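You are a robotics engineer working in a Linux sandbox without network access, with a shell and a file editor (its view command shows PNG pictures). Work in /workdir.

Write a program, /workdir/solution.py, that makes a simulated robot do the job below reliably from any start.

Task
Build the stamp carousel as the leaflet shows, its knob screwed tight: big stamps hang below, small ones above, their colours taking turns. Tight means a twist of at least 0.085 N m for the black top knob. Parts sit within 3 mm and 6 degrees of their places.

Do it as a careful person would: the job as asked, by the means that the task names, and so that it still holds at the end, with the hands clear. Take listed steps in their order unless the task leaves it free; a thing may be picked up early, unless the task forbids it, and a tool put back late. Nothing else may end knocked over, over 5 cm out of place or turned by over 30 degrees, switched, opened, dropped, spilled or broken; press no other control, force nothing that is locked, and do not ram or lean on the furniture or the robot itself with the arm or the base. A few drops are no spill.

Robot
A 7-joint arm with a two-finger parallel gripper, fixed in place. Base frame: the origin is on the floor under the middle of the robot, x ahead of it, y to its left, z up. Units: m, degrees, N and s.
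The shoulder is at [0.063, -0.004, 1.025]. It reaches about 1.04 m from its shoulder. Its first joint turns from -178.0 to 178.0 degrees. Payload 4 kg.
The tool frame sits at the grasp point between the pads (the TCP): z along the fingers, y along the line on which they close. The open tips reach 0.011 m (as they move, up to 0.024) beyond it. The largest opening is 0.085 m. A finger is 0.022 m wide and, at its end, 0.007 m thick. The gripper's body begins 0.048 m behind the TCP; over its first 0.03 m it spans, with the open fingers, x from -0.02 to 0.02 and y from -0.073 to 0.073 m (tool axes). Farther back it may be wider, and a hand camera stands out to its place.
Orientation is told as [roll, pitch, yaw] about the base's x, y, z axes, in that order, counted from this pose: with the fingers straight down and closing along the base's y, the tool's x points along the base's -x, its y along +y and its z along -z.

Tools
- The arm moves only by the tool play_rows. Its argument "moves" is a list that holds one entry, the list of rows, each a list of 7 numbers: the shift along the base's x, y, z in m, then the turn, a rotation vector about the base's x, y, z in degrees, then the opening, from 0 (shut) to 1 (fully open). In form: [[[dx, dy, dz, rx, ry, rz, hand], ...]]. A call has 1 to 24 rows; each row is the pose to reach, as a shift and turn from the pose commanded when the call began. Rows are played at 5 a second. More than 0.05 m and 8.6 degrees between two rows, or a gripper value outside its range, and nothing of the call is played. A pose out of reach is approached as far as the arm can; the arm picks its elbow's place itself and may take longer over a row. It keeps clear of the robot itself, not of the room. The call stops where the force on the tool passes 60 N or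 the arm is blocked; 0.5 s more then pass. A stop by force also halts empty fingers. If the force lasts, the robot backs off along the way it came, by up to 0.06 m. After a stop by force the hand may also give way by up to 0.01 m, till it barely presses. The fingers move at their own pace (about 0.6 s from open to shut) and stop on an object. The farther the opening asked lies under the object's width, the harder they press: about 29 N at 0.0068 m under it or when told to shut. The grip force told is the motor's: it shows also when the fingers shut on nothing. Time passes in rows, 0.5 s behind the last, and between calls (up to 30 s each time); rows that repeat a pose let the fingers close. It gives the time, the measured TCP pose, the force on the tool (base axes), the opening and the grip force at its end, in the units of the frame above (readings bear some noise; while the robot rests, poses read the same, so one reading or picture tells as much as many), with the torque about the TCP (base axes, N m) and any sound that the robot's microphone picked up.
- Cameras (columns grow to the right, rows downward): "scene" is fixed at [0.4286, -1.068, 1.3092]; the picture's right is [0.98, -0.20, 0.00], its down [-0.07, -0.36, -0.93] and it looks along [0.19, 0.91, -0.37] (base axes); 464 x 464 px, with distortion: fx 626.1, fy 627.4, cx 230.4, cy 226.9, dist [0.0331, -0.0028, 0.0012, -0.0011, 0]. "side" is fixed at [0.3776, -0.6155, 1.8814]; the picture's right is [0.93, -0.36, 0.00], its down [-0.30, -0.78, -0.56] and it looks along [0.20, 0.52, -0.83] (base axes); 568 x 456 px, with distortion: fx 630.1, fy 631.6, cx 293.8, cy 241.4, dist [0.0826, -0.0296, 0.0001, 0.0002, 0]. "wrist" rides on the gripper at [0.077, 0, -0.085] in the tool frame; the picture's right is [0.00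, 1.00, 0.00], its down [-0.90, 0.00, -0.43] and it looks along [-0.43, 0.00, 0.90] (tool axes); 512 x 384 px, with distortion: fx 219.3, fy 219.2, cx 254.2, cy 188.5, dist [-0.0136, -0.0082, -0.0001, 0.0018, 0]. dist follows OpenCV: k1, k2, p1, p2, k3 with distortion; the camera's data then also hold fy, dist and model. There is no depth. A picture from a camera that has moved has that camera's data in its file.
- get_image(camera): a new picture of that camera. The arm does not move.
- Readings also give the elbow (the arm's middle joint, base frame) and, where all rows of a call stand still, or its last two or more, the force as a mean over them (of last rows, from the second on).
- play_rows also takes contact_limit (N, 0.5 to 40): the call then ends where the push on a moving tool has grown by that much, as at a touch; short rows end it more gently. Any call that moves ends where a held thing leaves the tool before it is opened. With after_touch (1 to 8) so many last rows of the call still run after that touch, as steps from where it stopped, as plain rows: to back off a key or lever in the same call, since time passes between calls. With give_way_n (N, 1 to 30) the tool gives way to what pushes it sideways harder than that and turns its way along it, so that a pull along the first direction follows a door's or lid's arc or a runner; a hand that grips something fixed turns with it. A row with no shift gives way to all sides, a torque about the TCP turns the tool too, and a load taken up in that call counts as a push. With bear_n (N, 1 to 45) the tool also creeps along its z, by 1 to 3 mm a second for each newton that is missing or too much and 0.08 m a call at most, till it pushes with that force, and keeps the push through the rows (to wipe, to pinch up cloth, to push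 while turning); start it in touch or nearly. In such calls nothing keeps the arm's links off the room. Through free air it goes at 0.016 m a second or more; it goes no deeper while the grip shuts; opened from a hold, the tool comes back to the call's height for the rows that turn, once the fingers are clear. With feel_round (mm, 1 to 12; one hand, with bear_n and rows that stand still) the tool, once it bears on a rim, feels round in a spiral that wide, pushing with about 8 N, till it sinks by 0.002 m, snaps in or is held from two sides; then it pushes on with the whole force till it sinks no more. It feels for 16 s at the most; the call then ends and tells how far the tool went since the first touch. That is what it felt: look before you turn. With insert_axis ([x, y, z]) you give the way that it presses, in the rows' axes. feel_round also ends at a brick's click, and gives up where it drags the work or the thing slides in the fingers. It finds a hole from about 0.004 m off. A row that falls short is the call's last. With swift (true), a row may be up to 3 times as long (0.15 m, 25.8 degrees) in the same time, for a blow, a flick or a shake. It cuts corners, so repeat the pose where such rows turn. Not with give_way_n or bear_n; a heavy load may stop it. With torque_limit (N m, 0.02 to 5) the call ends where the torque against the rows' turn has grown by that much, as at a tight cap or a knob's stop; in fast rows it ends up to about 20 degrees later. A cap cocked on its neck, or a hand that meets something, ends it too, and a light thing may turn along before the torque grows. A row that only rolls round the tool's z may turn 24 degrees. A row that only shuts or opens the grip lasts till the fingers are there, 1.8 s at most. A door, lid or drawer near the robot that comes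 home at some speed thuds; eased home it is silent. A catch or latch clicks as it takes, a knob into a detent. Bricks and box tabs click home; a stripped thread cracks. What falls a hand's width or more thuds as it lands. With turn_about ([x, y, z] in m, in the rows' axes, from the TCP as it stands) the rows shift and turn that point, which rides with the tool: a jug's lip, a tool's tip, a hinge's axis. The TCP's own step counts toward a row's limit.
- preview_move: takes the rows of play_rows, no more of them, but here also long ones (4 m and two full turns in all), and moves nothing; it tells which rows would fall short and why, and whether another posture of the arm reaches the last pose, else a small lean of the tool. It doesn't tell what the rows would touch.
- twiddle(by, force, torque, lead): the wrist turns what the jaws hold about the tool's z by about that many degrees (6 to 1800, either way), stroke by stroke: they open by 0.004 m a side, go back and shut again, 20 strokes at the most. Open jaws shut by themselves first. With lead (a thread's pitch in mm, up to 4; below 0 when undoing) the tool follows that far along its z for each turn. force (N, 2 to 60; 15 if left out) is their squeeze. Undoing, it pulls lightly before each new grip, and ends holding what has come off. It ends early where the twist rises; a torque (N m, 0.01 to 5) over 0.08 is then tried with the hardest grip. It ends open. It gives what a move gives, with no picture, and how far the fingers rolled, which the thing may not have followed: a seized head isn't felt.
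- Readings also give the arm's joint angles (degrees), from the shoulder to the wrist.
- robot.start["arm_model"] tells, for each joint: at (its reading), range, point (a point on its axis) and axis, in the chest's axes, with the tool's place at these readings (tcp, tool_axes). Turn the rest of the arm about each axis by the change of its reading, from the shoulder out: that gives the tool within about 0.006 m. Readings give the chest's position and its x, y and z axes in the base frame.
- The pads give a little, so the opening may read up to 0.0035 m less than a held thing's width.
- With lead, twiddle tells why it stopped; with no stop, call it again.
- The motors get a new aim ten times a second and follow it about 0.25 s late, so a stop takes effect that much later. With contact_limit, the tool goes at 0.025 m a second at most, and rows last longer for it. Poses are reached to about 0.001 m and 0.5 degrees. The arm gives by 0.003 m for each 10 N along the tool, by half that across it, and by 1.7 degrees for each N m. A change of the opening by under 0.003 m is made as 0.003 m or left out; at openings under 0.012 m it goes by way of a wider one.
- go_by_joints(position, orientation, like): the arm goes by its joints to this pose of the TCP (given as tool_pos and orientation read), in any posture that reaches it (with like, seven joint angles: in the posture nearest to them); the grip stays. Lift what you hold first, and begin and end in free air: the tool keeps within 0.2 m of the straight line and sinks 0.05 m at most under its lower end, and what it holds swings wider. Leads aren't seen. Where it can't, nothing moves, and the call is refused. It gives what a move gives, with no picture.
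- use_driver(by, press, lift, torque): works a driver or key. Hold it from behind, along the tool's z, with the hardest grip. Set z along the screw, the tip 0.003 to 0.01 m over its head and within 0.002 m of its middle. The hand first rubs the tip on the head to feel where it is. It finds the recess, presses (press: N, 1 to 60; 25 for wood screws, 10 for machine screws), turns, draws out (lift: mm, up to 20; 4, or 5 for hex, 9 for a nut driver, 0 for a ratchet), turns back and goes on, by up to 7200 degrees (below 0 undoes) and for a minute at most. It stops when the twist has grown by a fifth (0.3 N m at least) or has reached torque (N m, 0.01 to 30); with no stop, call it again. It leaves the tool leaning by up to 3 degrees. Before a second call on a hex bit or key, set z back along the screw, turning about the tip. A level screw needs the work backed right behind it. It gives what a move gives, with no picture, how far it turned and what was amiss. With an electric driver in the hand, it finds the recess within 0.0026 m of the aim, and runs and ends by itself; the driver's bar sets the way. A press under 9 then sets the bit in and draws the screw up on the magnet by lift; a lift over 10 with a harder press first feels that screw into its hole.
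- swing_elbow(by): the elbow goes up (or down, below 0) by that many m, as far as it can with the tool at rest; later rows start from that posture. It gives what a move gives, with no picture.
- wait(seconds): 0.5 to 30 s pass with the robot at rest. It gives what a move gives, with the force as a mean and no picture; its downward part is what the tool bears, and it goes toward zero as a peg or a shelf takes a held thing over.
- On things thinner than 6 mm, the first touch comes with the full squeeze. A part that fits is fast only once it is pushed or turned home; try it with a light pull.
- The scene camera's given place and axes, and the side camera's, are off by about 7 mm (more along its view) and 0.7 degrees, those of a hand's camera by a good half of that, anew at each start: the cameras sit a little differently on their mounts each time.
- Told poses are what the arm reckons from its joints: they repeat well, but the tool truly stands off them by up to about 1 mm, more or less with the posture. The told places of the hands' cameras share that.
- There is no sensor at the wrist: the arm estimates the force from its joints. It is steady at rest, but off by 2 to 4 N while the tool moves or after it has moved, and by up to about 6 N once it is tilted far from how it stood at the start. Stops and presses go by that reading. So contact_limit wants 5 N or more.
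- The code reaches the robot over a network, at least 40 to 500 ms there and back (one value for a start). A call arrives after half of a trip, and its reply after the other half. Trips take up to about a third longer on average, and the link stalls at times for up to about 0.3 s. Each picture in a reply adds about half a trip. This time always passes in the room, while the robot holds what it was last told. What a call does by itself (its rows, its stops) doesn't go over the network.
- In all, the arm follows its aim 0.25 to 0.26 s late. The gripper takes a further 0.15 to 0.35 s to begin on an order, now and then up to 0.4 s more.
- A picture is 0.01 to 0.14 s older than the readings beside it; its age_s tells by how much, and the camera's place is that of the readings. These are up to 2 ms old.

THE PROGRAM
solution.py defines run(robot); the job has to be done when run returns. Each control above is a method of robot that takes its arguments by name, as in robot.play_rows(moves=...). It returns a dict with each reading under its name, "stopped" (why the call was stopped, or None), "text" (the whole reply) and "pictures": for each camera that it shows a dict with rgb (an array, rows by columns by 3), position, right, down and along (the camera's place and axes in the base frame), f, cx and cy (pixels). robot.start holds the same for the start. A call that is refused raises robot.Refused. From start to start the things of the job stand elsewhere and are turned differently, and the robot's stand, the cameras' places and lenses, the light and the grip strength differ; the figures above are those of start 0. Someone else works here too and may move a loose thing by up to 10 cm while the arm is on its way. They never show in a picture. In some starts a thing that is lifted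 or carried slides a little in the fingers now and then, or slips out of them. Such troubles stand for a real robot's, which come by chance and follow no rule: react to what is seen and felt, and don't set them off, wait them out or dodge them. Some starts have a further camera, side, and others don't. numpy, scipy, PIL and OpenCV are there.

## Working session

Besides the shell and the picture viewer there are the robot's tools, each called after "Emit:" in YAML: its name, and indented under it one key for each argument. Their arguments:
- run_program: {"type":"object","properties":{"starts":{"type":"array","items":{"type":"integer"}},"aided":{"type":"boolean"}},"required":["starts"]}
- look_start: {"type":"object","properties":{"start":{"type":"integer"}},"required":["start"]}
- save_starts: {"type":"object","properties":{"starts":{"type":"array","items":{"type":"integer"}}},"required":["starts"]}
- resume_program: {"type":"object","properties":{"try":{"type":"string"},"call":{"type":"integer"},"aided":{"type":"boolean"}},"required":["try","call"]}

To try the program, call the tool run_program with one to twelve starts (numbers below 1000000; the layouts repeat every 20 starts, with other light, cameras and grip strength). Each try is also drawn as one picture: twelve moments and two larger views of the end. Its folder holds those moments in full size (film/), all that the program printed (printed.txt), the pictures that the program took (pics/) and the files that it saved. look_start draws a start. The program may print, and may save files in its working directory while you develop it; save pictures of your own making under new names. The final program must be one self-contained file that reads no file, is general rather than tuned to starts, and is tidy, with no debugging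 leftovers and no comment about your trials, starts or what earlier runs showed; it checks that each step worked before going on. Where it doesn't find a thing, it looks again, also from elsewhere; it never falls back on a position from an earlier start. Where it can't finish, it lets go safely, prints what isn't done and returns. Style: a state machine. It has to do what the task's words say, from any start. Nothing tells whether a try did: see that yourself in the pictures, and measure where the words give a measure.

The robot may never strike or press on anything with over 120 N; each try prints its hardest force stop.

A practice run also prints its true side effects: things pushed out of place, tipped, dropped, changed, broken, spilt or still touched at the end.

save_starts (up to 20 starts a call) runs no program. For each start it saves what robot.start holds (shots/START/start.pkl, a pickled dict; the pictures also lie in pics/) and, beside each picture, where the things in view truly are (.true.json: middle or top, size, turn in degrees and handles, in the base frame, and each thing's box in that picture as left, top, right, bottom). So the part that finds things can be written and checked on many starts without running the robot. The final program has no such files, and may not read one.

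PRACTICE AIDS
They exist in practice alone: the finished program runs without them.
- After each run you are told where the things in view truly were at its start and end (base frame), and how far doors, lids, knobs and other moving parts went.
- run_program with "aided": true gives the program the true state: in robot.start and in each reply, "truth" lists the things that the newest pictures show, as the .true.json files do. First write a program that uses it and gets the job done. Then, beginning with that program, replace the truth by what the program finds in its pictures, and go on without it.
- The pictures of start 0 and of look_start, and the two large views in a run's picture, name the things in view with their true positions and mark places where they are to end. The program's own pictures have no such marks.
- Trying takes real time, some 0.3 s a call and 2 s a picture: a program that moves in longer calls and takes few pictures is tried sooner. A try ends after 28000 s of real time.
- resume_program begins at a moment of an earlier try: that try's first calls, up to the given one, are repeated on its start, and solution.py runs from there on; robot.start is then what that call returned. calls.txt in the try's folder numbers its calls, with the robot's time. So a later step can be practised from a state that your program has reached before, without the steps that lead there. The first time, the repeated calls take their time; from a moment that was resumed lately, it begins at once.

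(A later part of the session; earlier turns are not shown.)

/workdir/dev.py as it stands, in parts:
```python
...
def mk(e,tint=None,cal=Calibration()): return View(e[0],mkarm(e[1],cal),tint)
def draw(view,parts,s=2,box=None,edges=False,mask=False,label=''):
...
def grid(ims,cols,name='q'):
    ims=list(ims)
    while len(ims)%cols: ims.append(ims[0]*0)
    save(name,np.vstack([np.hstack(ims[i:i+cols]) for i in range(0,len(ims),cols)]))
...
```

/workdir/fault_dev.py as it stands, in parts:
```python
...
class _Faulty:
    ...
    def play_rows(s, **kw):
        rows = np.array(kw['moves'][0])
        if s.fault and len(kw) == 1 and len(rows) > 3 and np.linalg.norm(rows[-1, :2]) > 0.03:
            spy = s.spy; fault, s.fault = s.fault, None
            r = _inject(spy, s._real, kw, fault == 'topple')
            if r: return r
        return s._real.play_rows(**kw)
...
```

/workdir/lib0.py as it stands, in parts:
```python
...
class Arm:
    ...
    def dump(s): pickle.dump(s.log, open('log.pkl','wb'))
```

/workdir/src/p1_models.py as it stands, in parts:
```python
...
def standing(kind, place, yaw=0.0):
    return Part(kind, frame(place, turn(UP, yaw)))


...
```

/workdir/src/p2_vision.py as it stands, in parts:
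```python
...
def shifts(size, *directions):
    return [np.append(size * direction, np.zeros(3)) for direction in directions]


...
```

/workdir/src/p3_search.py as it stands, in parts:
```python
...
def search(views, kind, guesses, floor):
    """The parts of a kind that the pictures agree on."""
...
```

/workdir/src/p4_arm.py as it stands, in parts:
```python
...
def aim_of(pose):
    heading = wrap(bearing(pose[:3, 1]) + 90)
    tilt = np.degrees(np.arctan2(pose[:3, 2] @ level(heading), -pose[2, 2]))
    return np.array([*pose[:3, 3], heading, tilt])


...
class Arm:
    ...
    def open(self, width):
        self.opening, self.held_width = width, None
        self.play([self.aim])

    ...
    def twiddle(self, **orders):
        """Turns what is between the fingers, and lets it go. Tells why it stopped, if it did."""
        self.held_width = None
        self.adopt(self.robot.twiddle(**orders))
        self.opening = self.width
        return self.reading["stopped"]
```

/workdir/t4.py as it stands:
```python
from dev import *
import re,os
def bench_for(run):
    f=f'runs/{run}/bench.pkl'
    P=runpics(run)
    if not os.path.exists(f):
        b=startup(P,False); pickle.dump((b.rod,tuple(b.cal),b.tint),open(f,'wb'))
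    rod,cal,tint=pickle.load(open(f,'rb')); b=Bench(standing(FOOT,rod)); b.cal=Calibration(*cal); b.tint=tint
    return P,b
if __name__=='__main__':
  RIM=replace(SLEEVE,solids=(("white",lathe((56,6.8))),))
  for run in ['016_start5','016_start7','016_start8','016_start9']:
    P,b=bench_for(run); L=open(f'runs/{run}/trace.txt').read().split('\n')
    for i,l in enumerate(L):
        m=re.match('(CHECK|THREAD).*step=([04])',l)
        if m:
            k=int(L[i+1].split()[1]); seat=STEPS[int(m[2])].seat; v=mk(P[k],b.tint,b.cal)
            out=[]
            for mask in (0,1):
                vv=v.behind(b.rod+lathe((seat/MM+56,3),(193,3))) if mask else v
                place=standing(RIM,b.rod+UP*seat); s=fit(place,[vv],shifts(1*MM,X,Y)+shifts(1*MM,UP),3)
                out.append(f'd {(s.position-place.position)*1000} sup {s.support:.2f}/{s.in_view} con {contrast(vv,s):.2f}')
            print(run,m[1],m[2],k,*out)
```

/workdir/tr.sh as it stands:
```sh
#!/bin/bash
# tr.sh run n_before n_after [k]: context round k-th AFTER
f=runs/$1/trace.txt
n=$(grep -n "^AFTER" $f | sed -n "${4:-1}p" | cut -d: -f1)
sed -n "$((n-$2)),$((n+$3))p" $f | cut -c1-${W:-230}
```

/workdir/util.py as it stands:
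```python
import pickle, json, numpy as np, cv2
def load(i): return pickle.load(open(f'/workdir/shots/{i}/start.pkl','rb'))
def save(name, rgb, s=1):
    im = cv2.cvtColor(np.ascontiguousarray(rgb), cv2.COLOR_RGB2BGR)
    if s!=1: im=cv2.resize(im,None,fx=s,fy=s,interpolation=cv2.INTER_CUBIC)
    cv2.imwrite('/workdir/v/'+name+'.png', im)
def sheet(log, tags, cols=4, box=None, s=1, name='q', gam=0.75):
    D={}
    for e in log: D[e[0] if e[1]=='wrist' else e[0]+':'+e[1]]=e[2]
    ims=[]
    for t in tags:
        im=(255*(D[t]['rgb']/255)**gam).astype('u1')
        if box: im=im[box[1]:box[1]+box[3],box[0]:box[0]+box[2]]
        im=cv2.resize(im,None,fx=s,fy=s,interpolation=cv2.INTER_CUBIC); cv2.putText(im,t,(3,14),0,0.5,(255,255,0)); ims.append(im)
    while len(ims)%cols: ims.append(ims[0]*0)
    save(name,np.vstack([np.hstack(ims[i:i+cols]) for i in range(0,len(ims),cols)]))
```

View /workdir/v/q.png

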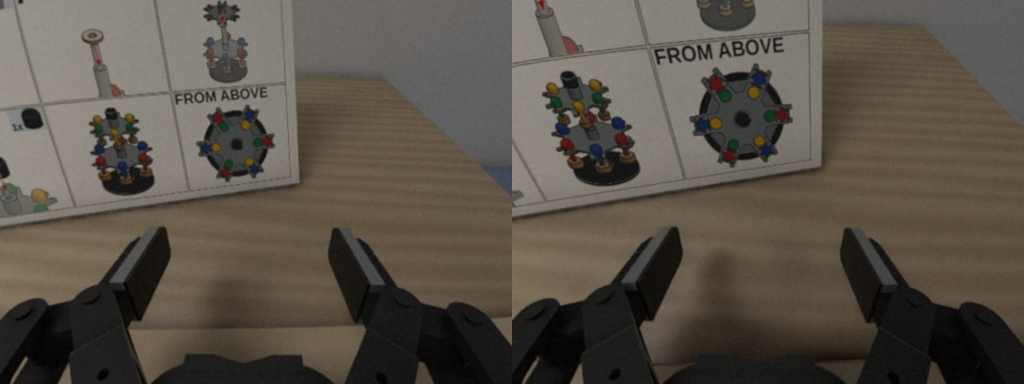

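```bash
cd /workdir && cat > t10.py <<'E'
import pickle, numpy as np, cv2
from util import save
L=pickle.load(open(f'runs/004_start0/log.pkl','rb'))
out=[]
for tag,c0,R in (('leafB',(230,119),60),('leafA',(237,145),48)):
    p=[e[2] for e in L if e[0]==tag and e[1]=='wrist'][0]; im=p['rgb'].astype(np.float32)
    K=np.array([[p['f'],0,p['cx']],[0,p['fy'],p['cy']],[0,0,1]]); im=cv2.undistort(im,K,np.array(p['dist']))
    r,g,b=cv2.split(cv2.GaussianBlur(im,(0,0),.6)); yy,xx=np.mgrid[:384,:512]; near=np.hypot(xx-c0[0],yy-c0[1])<R
    def cents(m,n):
        k,lab,st,ce=cv2.connectedComponentsWithStats((m&near).astype('u1')); idx=np.argsort(-st[1:,4])[:n]+1; return [ce[i] for i in idx]
    big=cents((r>1.6*g)&(r>50),3)+cents((b>1.5*r)&(b>50),3); small=cents((g>1.4*r)&(g>b),3)+cents((g>1.8*b)&(r<1.5*g)&(r>80),3)
    c=np.mean(big,0); big=sorted(big,key=lambda u:np.arctan2(*(u-c)[::-1])%(2*np.pi)+(-2*np.pi if np.arctan2(*(u-c)[::-1])>-.5 and np.arctan2(*(u-c)[::-1])<0 else 0))
    dst=np.array([[58*np.cos(a),58*np.sin(a)] for a in np.radians(np.arange(0,360,60))])
    H,_=cv2.findHomography(np.array(big),dst)
    T=lambda u:cv2.perspectiveTransform(np.array([u],float),H)[0]
    print(tag,'res',np.abs(T(big)-dst).max().round(2),'small',np.linalg.norm(T(small),axis=1).round(1))
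    S=np.array([[4,0,340],[0,4,340],[0,0,1]]); w=cv2.warpPerspective(im,S@H,(680,680),flags=cv2.INTER_CUBIC)
    gray=w.mean(2)
    def prof(a,off=0):
        d=np.array([np.cos(a),np.sin(a)]); n=np.array([-d[1],d[0]]); rs=np.arange(40,84,.25); P=340+4*(rs[:,None]*d+off*n)
        return rs,cv2.remap(gray,P[None].astype('f4'),None,cv2.INTER_LINEAR)[0]
    rs,_=prof(0)
    f=np.mean([prof(np.radians(a+30))[1] for a in range(0,360,60)],0); print(' foot rim',rs[np.argmax(np.gradient(f))])
    f=np.mean([prof(np.radians(a),o)[1] for a in range(0,360,60) for o in (-9,9)],0); print(' tips',rs[np.argmax(np.gradient(f)*(rs>68))])
    out.append(np.clip(w*1.5,0,255).astype('u1'))
save('q',np.hstack(out))
E
python t10.py
```

```text
leafB res 0.37 small [39.6 39.5 39.7 39.9 39.5 39.9]
 foot rim 61.75
 tips 74.5
leafA res 0.3 small [39.4 39.4 39.4 39.5 39.8 39.5]
 foot rim 61.5
 tips 73.75
```

View /workdir/v/q.png

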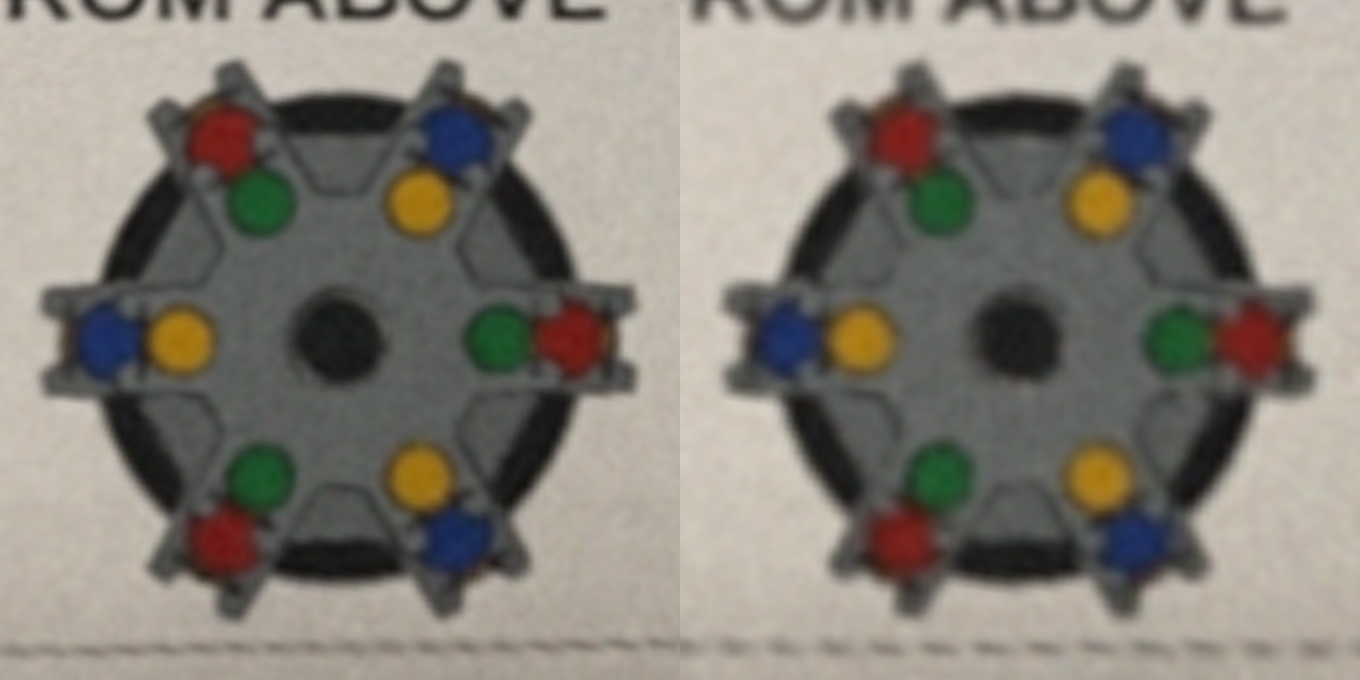

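```bash
cd /workdir; W=330 ./tr.sh 020_start37 5 75 1 | grep -v "^   pic" | cut -c1-260; echo ....; W=200 ./tr.sh 020_start37 9 24 3 | grep -v "^   pic"
```

```text
     fit grasp sleeve at [0.5727 0.1193 0.7443] d [-0.2  0.3  0. ] lean [0. 0.]  sup 1.00/17
   call 20 play_rows {'contact_limit': 7} [0.563, 0.1189, 0.7982] F [0.2, 0.7, 1.4] w 0.0285  {}
     settle [0.5633, 0.1193, 0.7977, 0.0, 52.0] err [-0.6 -0.2  0.3] F [0.3, 0.7, 1.4]
THREAD t=46.2 step=0 fork=0
   call 24 play_rows {} [0.563, 0.1188, 0.9581] F [2.6, -0.5, 1.5] w 0.0 stopped in row 4: the held thing left the tool; the commande {}
AFTER t=47.6 step=0 fork=0 the part slipped out of the fingers State.THREAD
RECOVER t=47.6 step=0 fork=0
     settle [0.5629, 0.1191, 0.9575, 0.2287, 51.8512] err [0.2 0.1 0.1] F [2.0, -0.1, 1.3]
SURVEY t=49.8 step=0 fork=0
     fit on_rod sleeve at [0.7247 0.0608 0.7601] d [-0.3 -0.8 -0.2] lean [0. 0.]  sup 0.10/20
   rod [0.725  0.0617 0.7443] yaw 1.8 [] sleeve [577, -5, 744] 0.82; sleeve LYING -166 [564, 117, 751] 0.69; washer [626, 121, 753] 1.00; washer [630, -3, 753] 1.00; big wheel [737, 237, 744] 0.96; big red [624, 187, 744] 0.99; big red [622, 249, 744] 0.99; bi
CHOOSE t=84.7 step=0 fork=0
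GRASP t=84.7 step=0 fork=0
     fit grasp sleeve at [ 0.5767 -0.0048  0.7443] d [-0.1  0.   0. ] lean [0. 0.]  sup 1.00/17
   call 50 play_rows {'contact_limit': 7} [0.5682, -0.0004, 0.7984] F [1.6, -2.2, 0.4] w 0.0285  {}
     settle [0.5685, -0.0, 0.7977, -30.0, 52.0] err [-0.6 -0.2  0.4] F [1.5, -2.2, 0.4]
THREAD t=106.6 step=0 fork=0
     fit look_at_work sleeve at [0.63   0.0611 0.9574] d [-1.  -0.1  2.3] lean [0.2 0.1]  sup 1.00/26
     fit track foot at [0.7252 0.0618 0.7443] d [0.3 0.2 0. ] lean [0. 0.]  sup 0.95/57
     settle [0.7157, 0.0617, 1.004, 0.0, 52.1623] err [ 0.1 -0.2  0.3] F [2.1, 0.5, 1.5]
   call 59 play_rows {'contact_limit': 7} [0.7155, 0.061, 0.9752] F [1.6, 0.0, 2.2] w 0.0135  {}
   call 60 play_rows {'contact_limit': 7} [0.7154, 0.0616, 0.8276] F [1.4, -0.2, 1.8] w 0.0135  {}
   call 61 play_rows {'contact_limit': 7} [0.7154, 0.0617, 0.8147] F [0.7, -0.1, 1.7] w 0.0135 stopped in row 10: the force on the tool changed by as much  {}
     settle [0.6723, 0.0618, 0.8477, 0.0, 52.1623] err [-0.3 -0.4  0.3] F [2.3, 0.0, 0.3]
CHECK t=130.5 step=0 fork=0
     fit track foot at [0.7247 0.0621 0.7443] d [-0.4  0.3  0. ] lean [0. 0.]  sup 0.95/82
     fit on_rod sleeve at [0.7248 0.0624 0.7603] d [-0.1  0.5  0.1] lean [0. 0.]  sup 0.80/20
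CHOOSE t=130.5 step=1 fork=0
GRASP t=130.5 step=1 fork=0
     fit grasp washer at [ 0.6295 -0.0032  0.7533] d [-0.4 -0.   0. ] lean [0. 0.]  sup 1.00/37
   call 68 play_rows {'contact_limit': 7} [0.6241, 0.0065, 0.7693] F [-0.8, -2.8, 0.3] w 0.0365  {}
     settle [0.624, 0.0064, 0.7689, -60.0, 52.0] err [-0.2  0.1  0. ] F [-0.9, -2.9, 0.2]
THREAD t=141.6 step=1 fork=0
     fit look_at_work washer at [0.6317 0.0627 0.9554] d [0.  0.1 0.5] lean [-0.1 -0.2]  sup 0.93/57
     fit track foot at [0.7248 0.0621 0.7443] d [-0.1  0.2  0. ] lean [0. 0.]  sup 0.97/60
     settle [0.7137, 0.0619, 0.9667, 0.0, 52.0074] err [ 0.  -0.2 -0.3] F [1.8, 0.4, 2.0]
   call 77 play_rows {'contact_limit': 7} [0.7138, 0.0614, 0.939] F [2.1, 0.8, 1.4] w 0.0215  {}
   call 78 play_rows {'contact_limit': 7} [0.7137, 0.0618, 0.8464] F [1.0, 0.5, 1.7] w 0.0215  {}
   call 79 play_rows {'contact_limit': 7} [0.7139, 0.0619, 0.8323] F [1.7, 0.7, 2.4] w 0.0215 stopped in row 10: the force on the tool changed by as much  {}
     settle [0.6704, 0.0618, 0.8654, 0.0, 52.0074] err [0.1 0.2 0.1] F [2.8, 0.2, 0.8]
CHECK t=162.4 step=1 fork=0
     fit track foot at [0.7246 0.0619 0.7443] d [-0.3 -0.1  0. ] lean [0. 0.]  sup 0.93/86
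     fit on_rod washer at [0.7242 0.0623 0.8167] d [-0.5  0.4  0.4] lean [0. 0.]  sup 1.00/34
CHOOSE t=162.4 step=2 fork=0
GRASP t=162.4 step=2 fork=0
     fit grasp big wheel at [0.7363 0.2374 0.7443] d [-0.3  0.1 -0. ] lean [0. 0.] yaw -28.2 sup 0.98/204
   call 86 play_rows {'contact_limit': 7} [0.7288, 0.2375, 0.7781] F [1.1, 0.6, 1.2] w 0.0352  {}
     settle [0.7283, 0.2374, 0.7771, 0.0, 30.0] err [0.1 0.4 0. ] F [1.2, 0.8, 1.2]
THREAD t=172.6 step=2 fork=0
     fit look_at_work big wheel at [0.7361 0.2374 0.8193] d [-0.3  0.2  0.1] lean [0.  0.3] yaw -28.3 sup 0.92/173
     fit track foot at [0.7246 0.0614 0.7443] d [-0.1 -0.6  0. ] lean [0. 0.]  sup 0.94/90
     fit look_at_work big wheel at [0.6703 0.0618 0.9553] d [ 0.   0.1 -0.1] lean [-0.   0.4] yaw -28.3 sup 0.92/173
     fit track foot at [0.7247 0.0617 0.7443] d [0. 0. 0.] lean [0. 0.]  sup 0.00/0
     settle [0.717, 0.0616, 0.9842, -0.1094, 29.956] err [ 0.1  0.5 -0.1] F [0.7, 1.5, 0.4]
   call 98 play_rows {'contact_limit': 7} [0.7168, 0.0614, 0.9561] F [1.1, 0.2, 0.8] w 0.0192  {}
   call 99 play_rows {'contact_limit': 7} [0.7174, 0.061, 0.867] F [0.2, 0.6, 0.4] w 0.0192  {}
   call 100 play_rows {'contact_limit': 7} [0.7174, 0.0612, 0.8528] F [-0.4, 0.0, 1.6] w 0.0192 stopped in row 10: the force on the tool changed by as much  {}
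     settle [0.6896, 0.0616, 0.8997, -0.1094, 29.956] err [-0.1 -0.4 -0.4] F [1.3, 0.9, 0.4]
CHECK t=194.5 step=2 fork=0
     fit fit_wheel big wheel at [0.7248 0.0621 0.8191] d [ 0.1  0.8 -0.1] lean [-0.1  1. ] yaw 151.5 sup 0.91/195
CHOOSE t=194.5 step=3 fork=0
GRASP t=194.5 step=3 fork=0
....
     fit fit_wheel small wheel at [0.7249 0.0614 0.903 ] d [-0.1  0.1  0.3] lean [0.3 0.5] yaw 151.4 sup 0.80/117
     fit hung_stamp small yellow stamp at [0.6912 0.0404 0.8728] d [ 0.4 -0.3 -0.5] lean [0. 0.]  sup 1.00/37
     fit hung_stamp small yellow stamp at [0.684  0.0361 0.8734] d [ 0.9  0.1 -0. ] lean [0. 0.]  sup 0.18/33
CHOOSE t=685.7 step=8 fork=1
GRASP t=685.7 step=8 fork=1
     fit grasp knob at [0.5949 0.0577 0.7443] d [-0.1 -0.3  0. ] lean [0. 0.]  sup 1.00/44
   call 441 play_rows {'contact_limit': 7} [0.5953, 0.0573, 0.7737] F [0.7, -1.0, 1.0] w 0.0413  {}
     settle [0.5949, 0.0577, 0.7733, -150.0, 0.0] err [0.3 0.1 0.1] F [0.7, -1.0, 1.1]
AFTER t=699.8 step=8 fork=1 the fingers missed the knob State.GRASP
RECOVER t=699.8 step=8 fork=1
     settle [0.5949, 0.0577, 0.8383, -150.0, 0.0] err [-0.6  0.   0.4] F [0.0, -0.1, 0.4]
SURVEY t=702.4 step=8 fork=1
   rod [0.725  0.0615 0.7443] yaw 1.8 ['green', 'yellow', 'green', 'yellow', 'green', 'yellow'] knob [633, 96, 744] 0.91
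CHOOSE t=715.7 step=8 fork=1
GRASP t=715.7 step=8 fork=1
     fit grasp knob at [0.633  0.096  0.7443] d [-0.1  0.2  0. ] lean [0. 0.]  sup 1.00/44
   call 459 play_rows {'contact_limit': 7} [0.6263, 0.1032, 0.7713] F [-0.2, -2.3, 0.9] w 0.0405  {}
     settle [0.6259, 0.103, 0.771, -45.0, 40.0] err [ 0.2  0.4 -0. ] F [-0.3, -2.4, 1.1]
PUT_DOWN t=727.2 step=8 fork=1
   call 465 play_rows {'contact_limit': 5} [0.5519, 0.1845, 0.7717] F [2.2, 0.2, 2.5] w 0.0265 stopped in row 14: the force on the tool changed by as much  {}
     settle [0.5522, 0.1847, 0.8011, 0.0, 39.9855] err [-0.3  0.  -0.3] F [2.1, 0.5, 0.7]
CHOOSE t=737.3 step=8 fork=1
GRASP t=737.3 step=8 fork=1
     fit grasp knob at [0.562  0.1849 0.7443] d [-0.2  0.3  0. ] lean [-0.  -0.1]  sup 1.00/53
   call 472 play_rows {'contact_limit': 7} [0.5622, 0.1849, 0.7733] F [0.8, -1.1, 0.4] w 0.0413  {}
     settle [0.562, 0.1849, 0.7733, 0.0, 0.0] err [ 0.   0.4 -0.2] F [0.8, -1.0, 0.3]
MOUNT t=748.2 step=8 fork=1
```

```bash
cd /workdir && cat > solution.py <<'E'
import numpy as np
def run(robot):
    def P(tag,r): print(tag,r['tool_pos'],r['orientation'][2],'F',r.get('mean force',r['force']),'T',r['torque'][2],r['grip_width'],(r.get('stopped') or '')[:30],[l for l in r['text'].split('\n') if 'went' in l or 'heard' in l])
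    def rows(*rs,**k): return robot.play_rows(moves=[[list(r)+[0] for r in rs]],**k)
    Z=lambda z:(0,0,z,0,0,0)
    P('start',robot.start)
    P('rest',rows(Z(0),Z(0),Z(0)))
    def pull(tag):
        r=rows(*[Z(.001*i) for i in range(1,7)],contact_limit=6); P(tag,r)
    P('bear',rows(Z(0),Z(0),Z(0),Z(0),Z(0),bear_n=8,insert_axis=[0,0,-1]))
    pull('pull free')
    P('round',rows(Z(0),Z(0),bear_n=8,feel_round=4,insert_axis=[0,0,-1]))
    P('back',rows(*[(0,0,0,0,0,20*i) for i in range(1,8)],bear_n=6,insert_axis=[0,0,-1]))
    P('fwd',rows(*[(0,0,0,0,0,-20*i) for i in range(1,8)],bear_n=6,insert_axis=[0,0,-1]))
    P('fwd',rows(*[(0,0,0,0,0,-20*i) for i in range(1,8)],bear_n=6,insert_axis=[0,0,-1]))
    pull('pull fast')
    P('rest',rows(Z(0),Z(0),Z(0)))
    for i in range(3):
        r=robot.twiddle(by=900,force=15,torque=.12,lead=1.0); P('tw %s'%r['fingers rolled'],r)
        if r['stopped']: break
E
```

```text
(no output)
```

Emit:
resume_program:
  try: "020_start33"
  call: 391

```text
start 33: the program ran to its end; ended at 810 s after 12 calls; force stops 0; side effects: none; picture: runs/022_start33/film.png
truly, at the start (base frame, m): carousel foot middle [0.728, 0.018, 0.841], turned -88.0 degrees; steel sleeve middle [0.576, 0.076, 0.772], turned -88.0 degrees; white washer middle [0.629, 0.077, 0.754], turned -88.0 degrees; big stamp wheel middle [0.74, 0.193, 0.756], turned -88.0 degrees; big red stamp middle [0.627, 0.143, 0.773], turned -88.0 degrees; big blue stamp middle [0.569, 0.141, 0.773], turned -88.0 degrees; big red stamp middle [0.625, 0.205, 0.773], turned -88.0 degrees; big blue stamp middle [0.567, 0.203, 0.773], turned -88.0 degrees; big red stamp middle [0.566, 0.265, 0.773], turned -88.0 degrees; big blue stamp middle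 [0.624, 0.267, 0.773], turned -88.0 degrees; steel sleeve middle [0.58, -0.048, 0.772], turned -88.0 degrees; white washer middle [0.633, -0.047, 0.754], turned -88.0 degrees; small stamp wheel middle [0.757, -0.146, 0.756], turned -88.0 degrees; small green stamp middle [0.634, -0.113, 0.768], turned -88.0 degrees; small yellow stamp middle [0.576, -0.114, 0.768], turned -88.0 degrees; small green stamp middle [0.636, -0.175, 0.768], turned -88.0 degrees
truly, at the end (base frame, m): carousel foot middle [0.728, 0.018, 0.841], turned -88.0 degrees; steel sleeve middle [0.728, 0.018, 0.871], turned -84.0 degrees; big stamp wheel middle [0.728, 0.018, 0.831], turned -86.0 degrees; big red stamp middle [0.677, 0.042, 0.81], turned -145.0 degrees; big blue stamp middle [0.725, 0.073, 0.81], turned 149.0 degrees; big red stamp middle [0.776, 0.05, 0.81], turned 107.0 degrees; big blue stamp middle [0.778, -0.006, 0.81], turned 33.0 degrees; big red stamp middle [0.732, -0.037, 0.81], turned -28.0 degrees; big blue stamp middle [0.681, -0.014, 0.81], turned -86.0 degrees; steel sleeve middle [0.728, 0.018, 0.788], turned -99.0 degrees; small stamp wheel middle [0.728, 0.018, 0.914], turned -88.0 degrees; small green stamp middle [0.694, 0.035, 0.896], turned -148.0 degrees; small yellow stamp middle [0.727, 0.057, 0.896], turned 152.0 degrees; small green stamp middle [0.762, 0.039, 0.896], turned 90.0 degrees; small yellow stamp middle [0.763, 0.0, 0.896], turned 31.0 degrees; small green stamp middle [0.729, -0.022, 0.896], turned -29.0 degrees
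start [0.7271, 0.0178, 0.9645] -179.9 F [-2.3, 1.1, -2.3] T -0.23 0.0255 stopped in row 13: the force o []
rest [0.7276, 0.0171, 0.9666] -179.9 F [-1.13, 0.02, -0.19] T -0.07 0.0255  []
bear [0.727, 0.0173, 0.9643] -179.9 F [-2.34, 0.1, 5.98] T -0.09 0.0255  []
pull free [0.7271, 0.0174, 0.9644] -179.9 F [-0.9, 0.0, 1.6] T -0.1 0.0255  []
round [0.7272, 0.0173, 0.9641] 178.9 F [-1.84, -0.11, 7.93] T -0.24 0.0255  ['the tool went since the first touch: [0.0001, -0.0001, -0.0002]']
back [0.728, 0.0174, 0.9644] -40.0 F [-0.2, -0.4, 4.4] T -0.23 0.0255  []
fwd [0.7269, 0.0175, 0.9638] -179.9 F [-0.5, 0.7, 4.4] T -0.05 0.0255  []
fwd [0.7283, 0.0181, 0.9632] 40.1 F [1.4, 0.8, 6.7] T -0.08 0.0255  []
pull fast [0.7284, 0.0181, 0.9632] 40.0 F [0.7, 1.0, -0.7] T -0.11 0.0255  []
rest [0.7283, 0.018, 0.9633] 40.0 F [0.94, 1.04, -0.64] T -0.11 0.0255  []
tw 750.0 [0.728, 0.0175, 0.9613] 10.1 F [-0.91, 0.35, 1.22] T -0.07 0.0387  []
tw 890.0 [0.727, 0.0178, 0.9598] 20.4 F [0.53, 0.35, 0.12] T -0.07 0.0393  []
tw 244.0 [0.7276, 0.018, 0.9592] -168.1 F [-0.36, -0.85, 0.33] T -0.17 0.0393 the twist at the wrist rose to []
```

```bash
cd /workdir; python - <<'E'
import pickle,glob,numpy as np
n=0
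for f in sorted(glob.glob('/workdir/runs/0[12]*/calls.pkl')):
    C=pickle.load(open(f,'rb'))
    for i,c in enumerate(C):
        if 'bear_n' in c[1] and isinstance(c[2],dict):
            nx=next((d for d in C[i+1:] if d[0]!='get_image'),None)
            print(f[14:26],i,C[i-1][2]['tool_pos'],'->',c[2]['tool_pos'],c[2]['force'],'|',c[2]['text'].split('\n')[-2:], '| next',nx[0],np.round(nx[1]['moves'][0][-1][:3],4) if nx[0]=='play_rows' else '',nx[2]['tool_pos'],nx[2]['force'])
            n+=1
E
```

```text
020_start43/ 30 [0.7175, 0.0142, 1.005] -> [0.7129, 0.0131, 0.9247] [1.3, -0.2, 2.4] | ['chest position: [-0.0001, -0.0, 1.0249]', 'chest axes: [[1.0, 0.0, 0.0], [0.0, 1.0, 0.0], [0.0, 0.0, 1.0]]'] | next play_rows [ 0.0001  0.     -0.0954] [0.7127, 0.0132, 0.829] [0.9, 1.6, 2.2]
020_start43/ 410 [0.7226, 0.0132, 0.966] -> [0.7225, 0.0127, 0.9655] [1.1, -4.8, 6.2] | ['chest position: [-0.0002, -0.0001, 1.0249]', 'chest axes: [[1.0, 0.0, 0.0001], [0.0, 1.0, 0.0001], [-0.0001, -0.0001, 1.0]]'] | next twiddle  [0.7228, 0.0124, 0.9638] [-1.6, -2.2, -0.6]
```

```bash
cd /workdir && grep -B6 -A3 "call 30 play_rows {'bear" runs/020_start43/trace.txt | cut -c1-190; python - <<'E'
import re,glob,collections
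cnt=collections.Counter()
for f in sorted(glob.glob('/workdir/runs/020*/trace.txt')):
    st=''
    for l in open(f):
        if re.match('[A-Z]',l): st=l.split()[0]+' '+l.split()[2]
        m=re.search(r"contact_limit': (\d)\} (\[.*?\]) F (\[.*?\]) w \S+ (stopped in row \d+)?",l)
        if m:
            cnt[(st.split()[0],m[1],bool(m[4]))]+=1
            if m[4] and not st.startswith(('THREAD','MOUNT','PARK')): print(f[-21:-10],st,l.strip()[:140])
print(cnt)
E
```

```text
THREAD t=43.4 step=0 fork=0
   pic 9 call 26
     fit look_at_work sleeve at [0.6269 0.0141 0.9534] d [-3.3  0.1 -1.4] lean [-0.2 -0.1]  sup 0.58/26
     fit track foot at [0.723  0.014  0.7441] d [0.3 0.5 0. ] lean [0. 0.]  sup 0.93/59
     settle [0.7165, 0.0136, 1.0061, 0.0, 51.8617] err [ 0.1 -0.4 -0.3] F [1.8, 0.3, 2.1]
   call 29 play_rows {'contact_limit': 7} [0.7175, 0.0142, 1.005] F [0.6, -0.1, 2.9] w 0.0136 stopped in row 5: the force on the tool changed by as much a {}
   call 30 play_rows {'bear_n': 8, 'feel_round': 4, 'insert_axis': [0, 0, -1]} [0.7129, 0.0131, 0.9247] F [1.3, -0.2, 2.4] w 0.0133  {'the tool went since the first touch': [-0.0044, -0.001,
   call 31 play_rows {'contact_limit': 7} [0.7127, 0.0132, 0.829] F [0.9, 1.6, 2.2] w 0.0133  {}
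   call 32 play_rows {'contact_limit': 7} [0.7132, 0.013, 0.8276] F [0.8, 0.9, 3.5] w 0.0133 stopped in row 5: the force on the tool changed by as much a {}
     settle [0.6681, 0.0129, 0.8592, 0.1197, 54.0519] err [ 0.6 -0.2  0.1] F [0.3, -0.8, 1.4]
020_start37 PUT_DOWN step=4 call 249 play_rows {'contact_limit': 5} [0.566, 0.2046, 0.7718] F [-0.2, 0.0, 1.1] w 0.014 stopped in row 14: the force on the tool changed 
020_start37 PUT_DOWN step=4 call 262 play_rows {'contact_limit': 5} [0.5713, 0.1785, 0.8013] F [-1.4, -3.9, 1.0] w 0.014 stopped in row 15: the force on the tool change
020_start37 PUT_DOWN step=8 call 465 play_rows {'contact_limit': 5} [0.5519, 0.1845, 0.7717] F [2.2, 0.2, 2.5] w 0.0265 stopped in row 14: the force on the tool changed
Counter({('GRASP', '7', False): 235, ('THREAD', '7', False): 150, ('HANG', '6', False): 144, ('PARK', '9', False): 144, ('PARK', '5', False): 144, ('THREAD', '7', True): 72, ('MOUNT', '5', True): 12, ('PUT_DOWN', '5', True): 3})
```

```bash
cd /workdir && cat slides.py | head -30; python slides.py 017_start8 2>&1 | cut -c1-200 | head -20;  python slides.py 017_start0 2>&1 | cut -c1-200 | head -20; echo; grep -h "look_at_work" runs/020*/trace.txt | awk '{ if (match($0,/d \[[^]]*\]/)) { s=substr($0,RSTART+3,RLENGTH-4); split(s,a," "); if (a[1]*a[1]+a[3]*a[3]>7) print } }' | cut -c1-150
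```

```text
from dev import *
import sys
def tool(r): return frame(r['tool_pos'],Rotation.from_euler('xyz',r['orientation'],degrees=True).as_matrix()@FINGERS_DOWN)
for run in sys.argv[1:]:
    C=pickle.load(open(f'runs/{run}/calls.pkl','rb')); held=None; print(run)
    for n,(name,kw,r) in enumerate(C):
        if name!='play_rows' or not isinstance(r,dict): continue
        T=tool(r); tr=r.get('truth') or []
        grip=r['finger_force']>15 and r['grip_width']>0.005
        near=sorted(((np.linalg.norm(np.array(t['centre'])-T[:3,3]),t['name'],t) for t in tr if 'centre' in t and 'foot' not in t['name']),key=lambda e:e[0])
        if grip and near and near[0][0]<0.06:
            cands=[e for e in near if e[0]<0.06 and (held is None or e[1]==held[0])]
            if not cands: continue
            t=cands[0][2]; p=carry(np.linalg.inv(T),np.array(t['centre']))
            if held is None: held=(t['name'],p,p,n)
            elif np.linalg.norm(p-held[2])>1.6*MM:
                print('  ',n,held[0],'since',held[3],'moved (world mm)',T[:3,:3]@(p-held[1])*1000,'at',r['tool_pos'],'w',r['grip_width'],list(kw)[1:]); held=(held[0],held[1],p,held[3])
        elif not grip:
            if held and r['grip_width']<0.005: print('  ',n,held[0],'since',held[3],'LOST at',r['tool_pos'],r.get('heard'),(r['stopped'] or '')[:50])
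            held=None
017_start8
   63 big stamp wheel since 58 LOST at [0.7137, 0.1978, 0.9347] None stopped in row 3: the held thing left the tool; th
   117 big blue stamp since 116 moved (world mm) [-0.77 -0.04 -4.11] at [0.5482, 0.1454, 0.8327] w 0.0204 []
   187 big blue stamp since 184 LOST at [0.6253, 0.0707, 0.9219] thud stopped in row 7: the held thing left the tool; th
   334 small stamp wheel since 333 moved (world mm) [ 0.45 42.    1.13] at [0.6729, -0.0003, 0.9443] w 0.0163 ['contact_limit']
   335 small stamp wheel since 333 moved (world mm) [ 0.56 41.67  7.8 ] at [0.6728, 0.0001, 0.9376] w 0.0163 []
   351 small stamp wheel since 350 moved (world mm) [-0.76 40.5   1.23] at [0.6722, -0.0005, 0.9443] w 0.0163 ['contact_limit']
   352 small stamp wheel since 350 moved (world mm) [-0.19 40.28  8.27] at [0.6717, -0.0002, 0.9373] w 0.0163 []
   368 small stamp wheel since 367 moved (world mm) [-0.96 41.1   0.83] at [0.6735, 0.0002, 0.9447] w 0.0163 ['contact_limit']
   369 small stamp wheel since 367 moved (world mm) [-0.29 41.07  7.57] at [0.6729, 0.0003, 0.938] w 0.0163 []
017_start0
   44 white washer since 41 moved (world mm) [-3.65  0.4   0.26] at [0.6171, 0.023, 0.9715] w 0.0209 []
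   70 big stamp wheel since 59 moved (world mm) [-1.71 -0.05 -6.04] at [0.7146, 0.0235, 0.8652] w 0.0187 ['contact_limit']
   82 big red stamp since 80 moved (world mm) [-0.2  -0.54 -1.9 ] at [0.617, 0.1488, 0.9305] w 0.0205 []
   297 small stamp wheel since 296 moved (world mm) [-0.02 40.77  1.23] at [0.6835, 0.002, 0.9438] w 0.0166 ['contact_limit']
   298 small stamp wheel since 296 moved (world mm) [-0.05 40.5   7.73] at [0.6835, 0.0022, 0.9373] w 0.0166 []
   314 small stamp wheel since 313 moved (world mm) [-0.26 41.77  1.  ] at [0.6834, 0.0019, 0.9432] w 0.0166 ['contact_limit']
   315 small stamp wheel since 313 moved (world mm) [-0.4 41.6  7.8] at [0.6835, 0.002, 0.9364] w 0.0166 []
   331 small stamp wheel since 330 moved (world mm) [ 0.05 40.7   0.43] at [0.6837, 0.0026, 0.944] w 0.0166 ['contact_limit']
   332 small stamp wheel since 330 moved (world mm) [ 0.25 41.2   7.43] at [0.6835, 0.0021, 0.937] w 0.0166 []

     fit look_at_work washer at [0.6163 0.0351 0.9553] d [-4.3 -0.3  1.1] lean [0.1 0. ]  sup 0.92/59
     fit look_at_work sleeve at [0.6269 0.0141 0.9534] d [-3.3  0.1 -1.4] lean [-0.2 -0.1]  sup 0.58/26
     fit look_at_work small wheel at [0.6676 0.0132 0.9529] d [-2.3  0.  -1.9] lean [-2.3  0.3] yaw -29.7 sup 0.78/139
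```

```bash
cd /workdir && cat > t11.py <<'E'
from t4 import *
def held_views(run,name):
    P,b=bench_for(run); L=open(f'runs/{run}/trace.txt').read().split('\n'); out=[]
    for i,l in enumerate(L):
        m=re.match(r'     fit look_at_work (.*?) at \[(.*?)\] d \[(.*?)\]',l)
        if m and name in m[1]:
            k=int(L[i-1].split()[1]); pos=np.array(m[2].split(),float)-np.array(m[3].split(),float)*MM
            kind={k.name:k for k in (SLEEVE,SHADED_WASHER,RED,BLUE,GREEN,YELLOW)}[m[1]]
            out.append((mk(P[k],b.tint,b.cal),standing(kind,pos)))
    return out
if __name__=='__main__':
    ims=[]
    for run in ('020_start43','020_start34'):
        for v,p in held_views(run,'sleeve'):
            ims.append(draw(v,[p,standing(SLEEVE,p.position-13*MM*UP)],4,(204,170,100,120),mask=True))
            print(run,[ (s,)+(lambda f:(((f.position-p.position)*1000).round(1).tolist(),round(f.support,2),f.in_view))(fit(standing(SLEEVE,p.position-s*MM*UP),[v],shifts(.7*MM,X)+shifts(3*MM,UP)+shifts(.3*MM,Y),4)) for s in (0,6,12)])
    grid(ims,4)
E
python t11.py
```

```text
020_start43 [(0, [-0.1, 0.1, 0.1], np.float64(0.12), 26), (6, [-1.4, -0.3, -9.6], np.float64(0.62), 24), (12, [-0.8, -0.3, -12.0], np.float64(0.62), 24)]
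020_start43 [(0, [-0.2, -0.2, 4.7], np.float64(0.85), 20), (6, [-0.2, -0.1, 0.9], np.float64(0.77), 22), (12, [0.3, -0.0, -8.5], np.float64(0.39), 23)]
020_start34 [(0, [-0.9, -0.0, 4.0], np.float64(0.93), 27), (6, [-0.5, -0.0, 2.1], np.float64(0.96), 26), (12, [0.2, -0.1, -1.4], np.float64(0.92), 25)]
020_start34 [(0, [0.4, -0.4, 5.2], np.float64(0.95), 20), (6, [0.2, -0.2, 1.1], np.float64(0.82), 22), (12, [0.3, -0.1, -9.5], np.float64(0.42), 24)]
```

View /workdir/v/q.png

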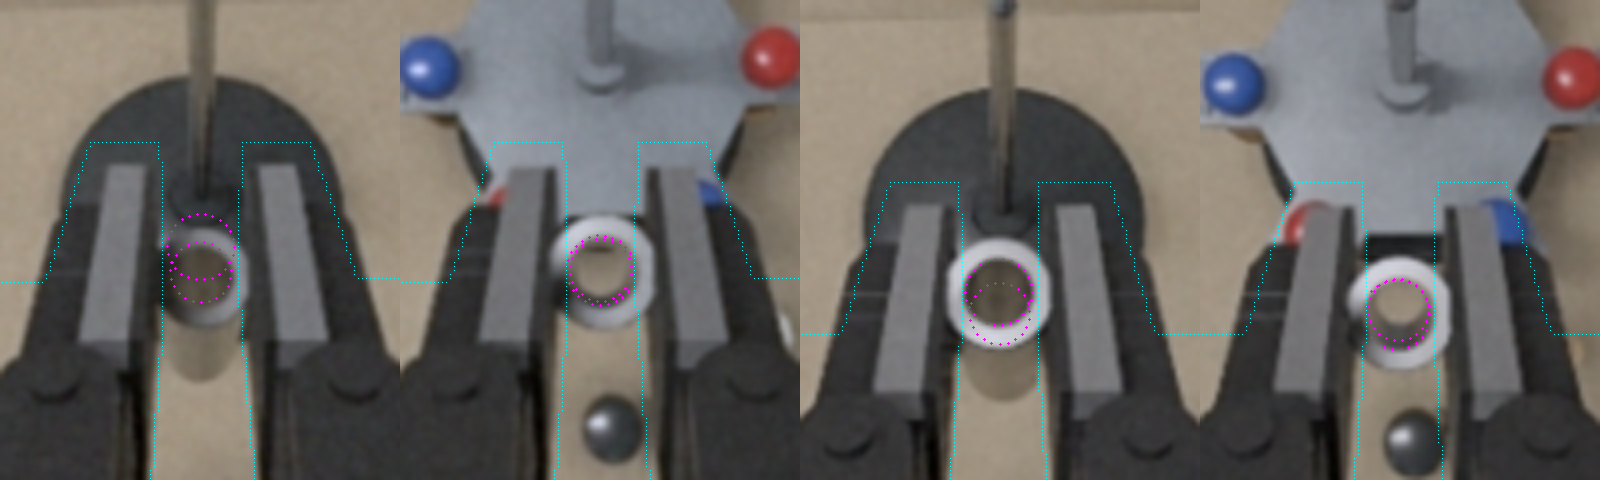

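```bash
cd /workdir && cat > t12.py <<'E'
from t11 import *
from multiprocessing import Pool
def one(run):
    out=[]
    for nm in ('sleeve','stamp'):
        for v,p in held_views(run,nm):
            fs=[fit(standing(p.kind,p.position-s*MM*UP),[v],shifts(.4*MM,X,Y)+shifts(3*MM,UP),4) for s in (0,6,12)]
            out.append((run,p.kind.name,round(aim_of(v.tool)[4]),[(round((f.position-p.position)[2]*1000,1),round(f.support,2)) for f in fs]))
    return out
runs=[r[5:] for r in sorted(glob.glob('runs/020*'))]+['016_start8','017_start8','017_start0']
with Pool(6) as pool: R=sum(pool.map(one,runs),[])
pickle.dump(R,open('slid.pkl','wb'))
for nm in ('sleeve','big red','big blue','small green','small yellow'):
    a=np.array([r[3][0] for r in R if nm in r[1]]); print(nm,len(a),'dz',np.percentile(a[:,0],(0,5,50,95,100)),'sup',np.percentile(a[:,1],(0,5,50,100)))
for r in R:
    best=max(r[3],key=lambda e:e[1])
    if r[3][0][1]<.6 or best[0]<-3.5: print(r[0],r[1],r[2],[(float(a),float(b)) for a,b in r[3]])
E
nproc; time python t12.py
```

```text
2
sleeve 30 dz [-2.5  -0.68  1.65  5.15  5.2 ] sup [0.12 0.55 0.95 1.  ]
big red 45 dz [-2.8  -1.5  -0.2   0.76  0.9 ] sup [0.7  0.72 0.83 1.  ]
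big blue 45 dz [-3.3  -0.28  1.    1.5   1.6 ] sup [0.93 0.96 1.   1.  ]
small green 42 dz [-0.9   0.    0.75  1.49  1.5 ] sup [0.78 0.89 1.   1.  ]
small yellow 42 dz [-2.3  -1.56  0.55  1.58  2.6 ] sup [0.61 0.63 0.76 0.94]
020_start41 sleeve 38 [(1.4, 0.58), (-3.6, 0.56), (-9.7, 0.56)]
020_start43 sleeve 52 [(-0.3, 0.12), (-12.3, 0.61), (-13.7, 0.61)]
016_start8 sleeve 38 [(-2.5, 0.52), (-7.6, 0.45), (-12.7, 0.48)]
017_start0 big red stamp 20 [(-2.8, 0.81), (-3.4, 0.85), (-4.0, 0.92)]
real	0m20.717s
user	0m39.201s
sys	0m1.628s
```

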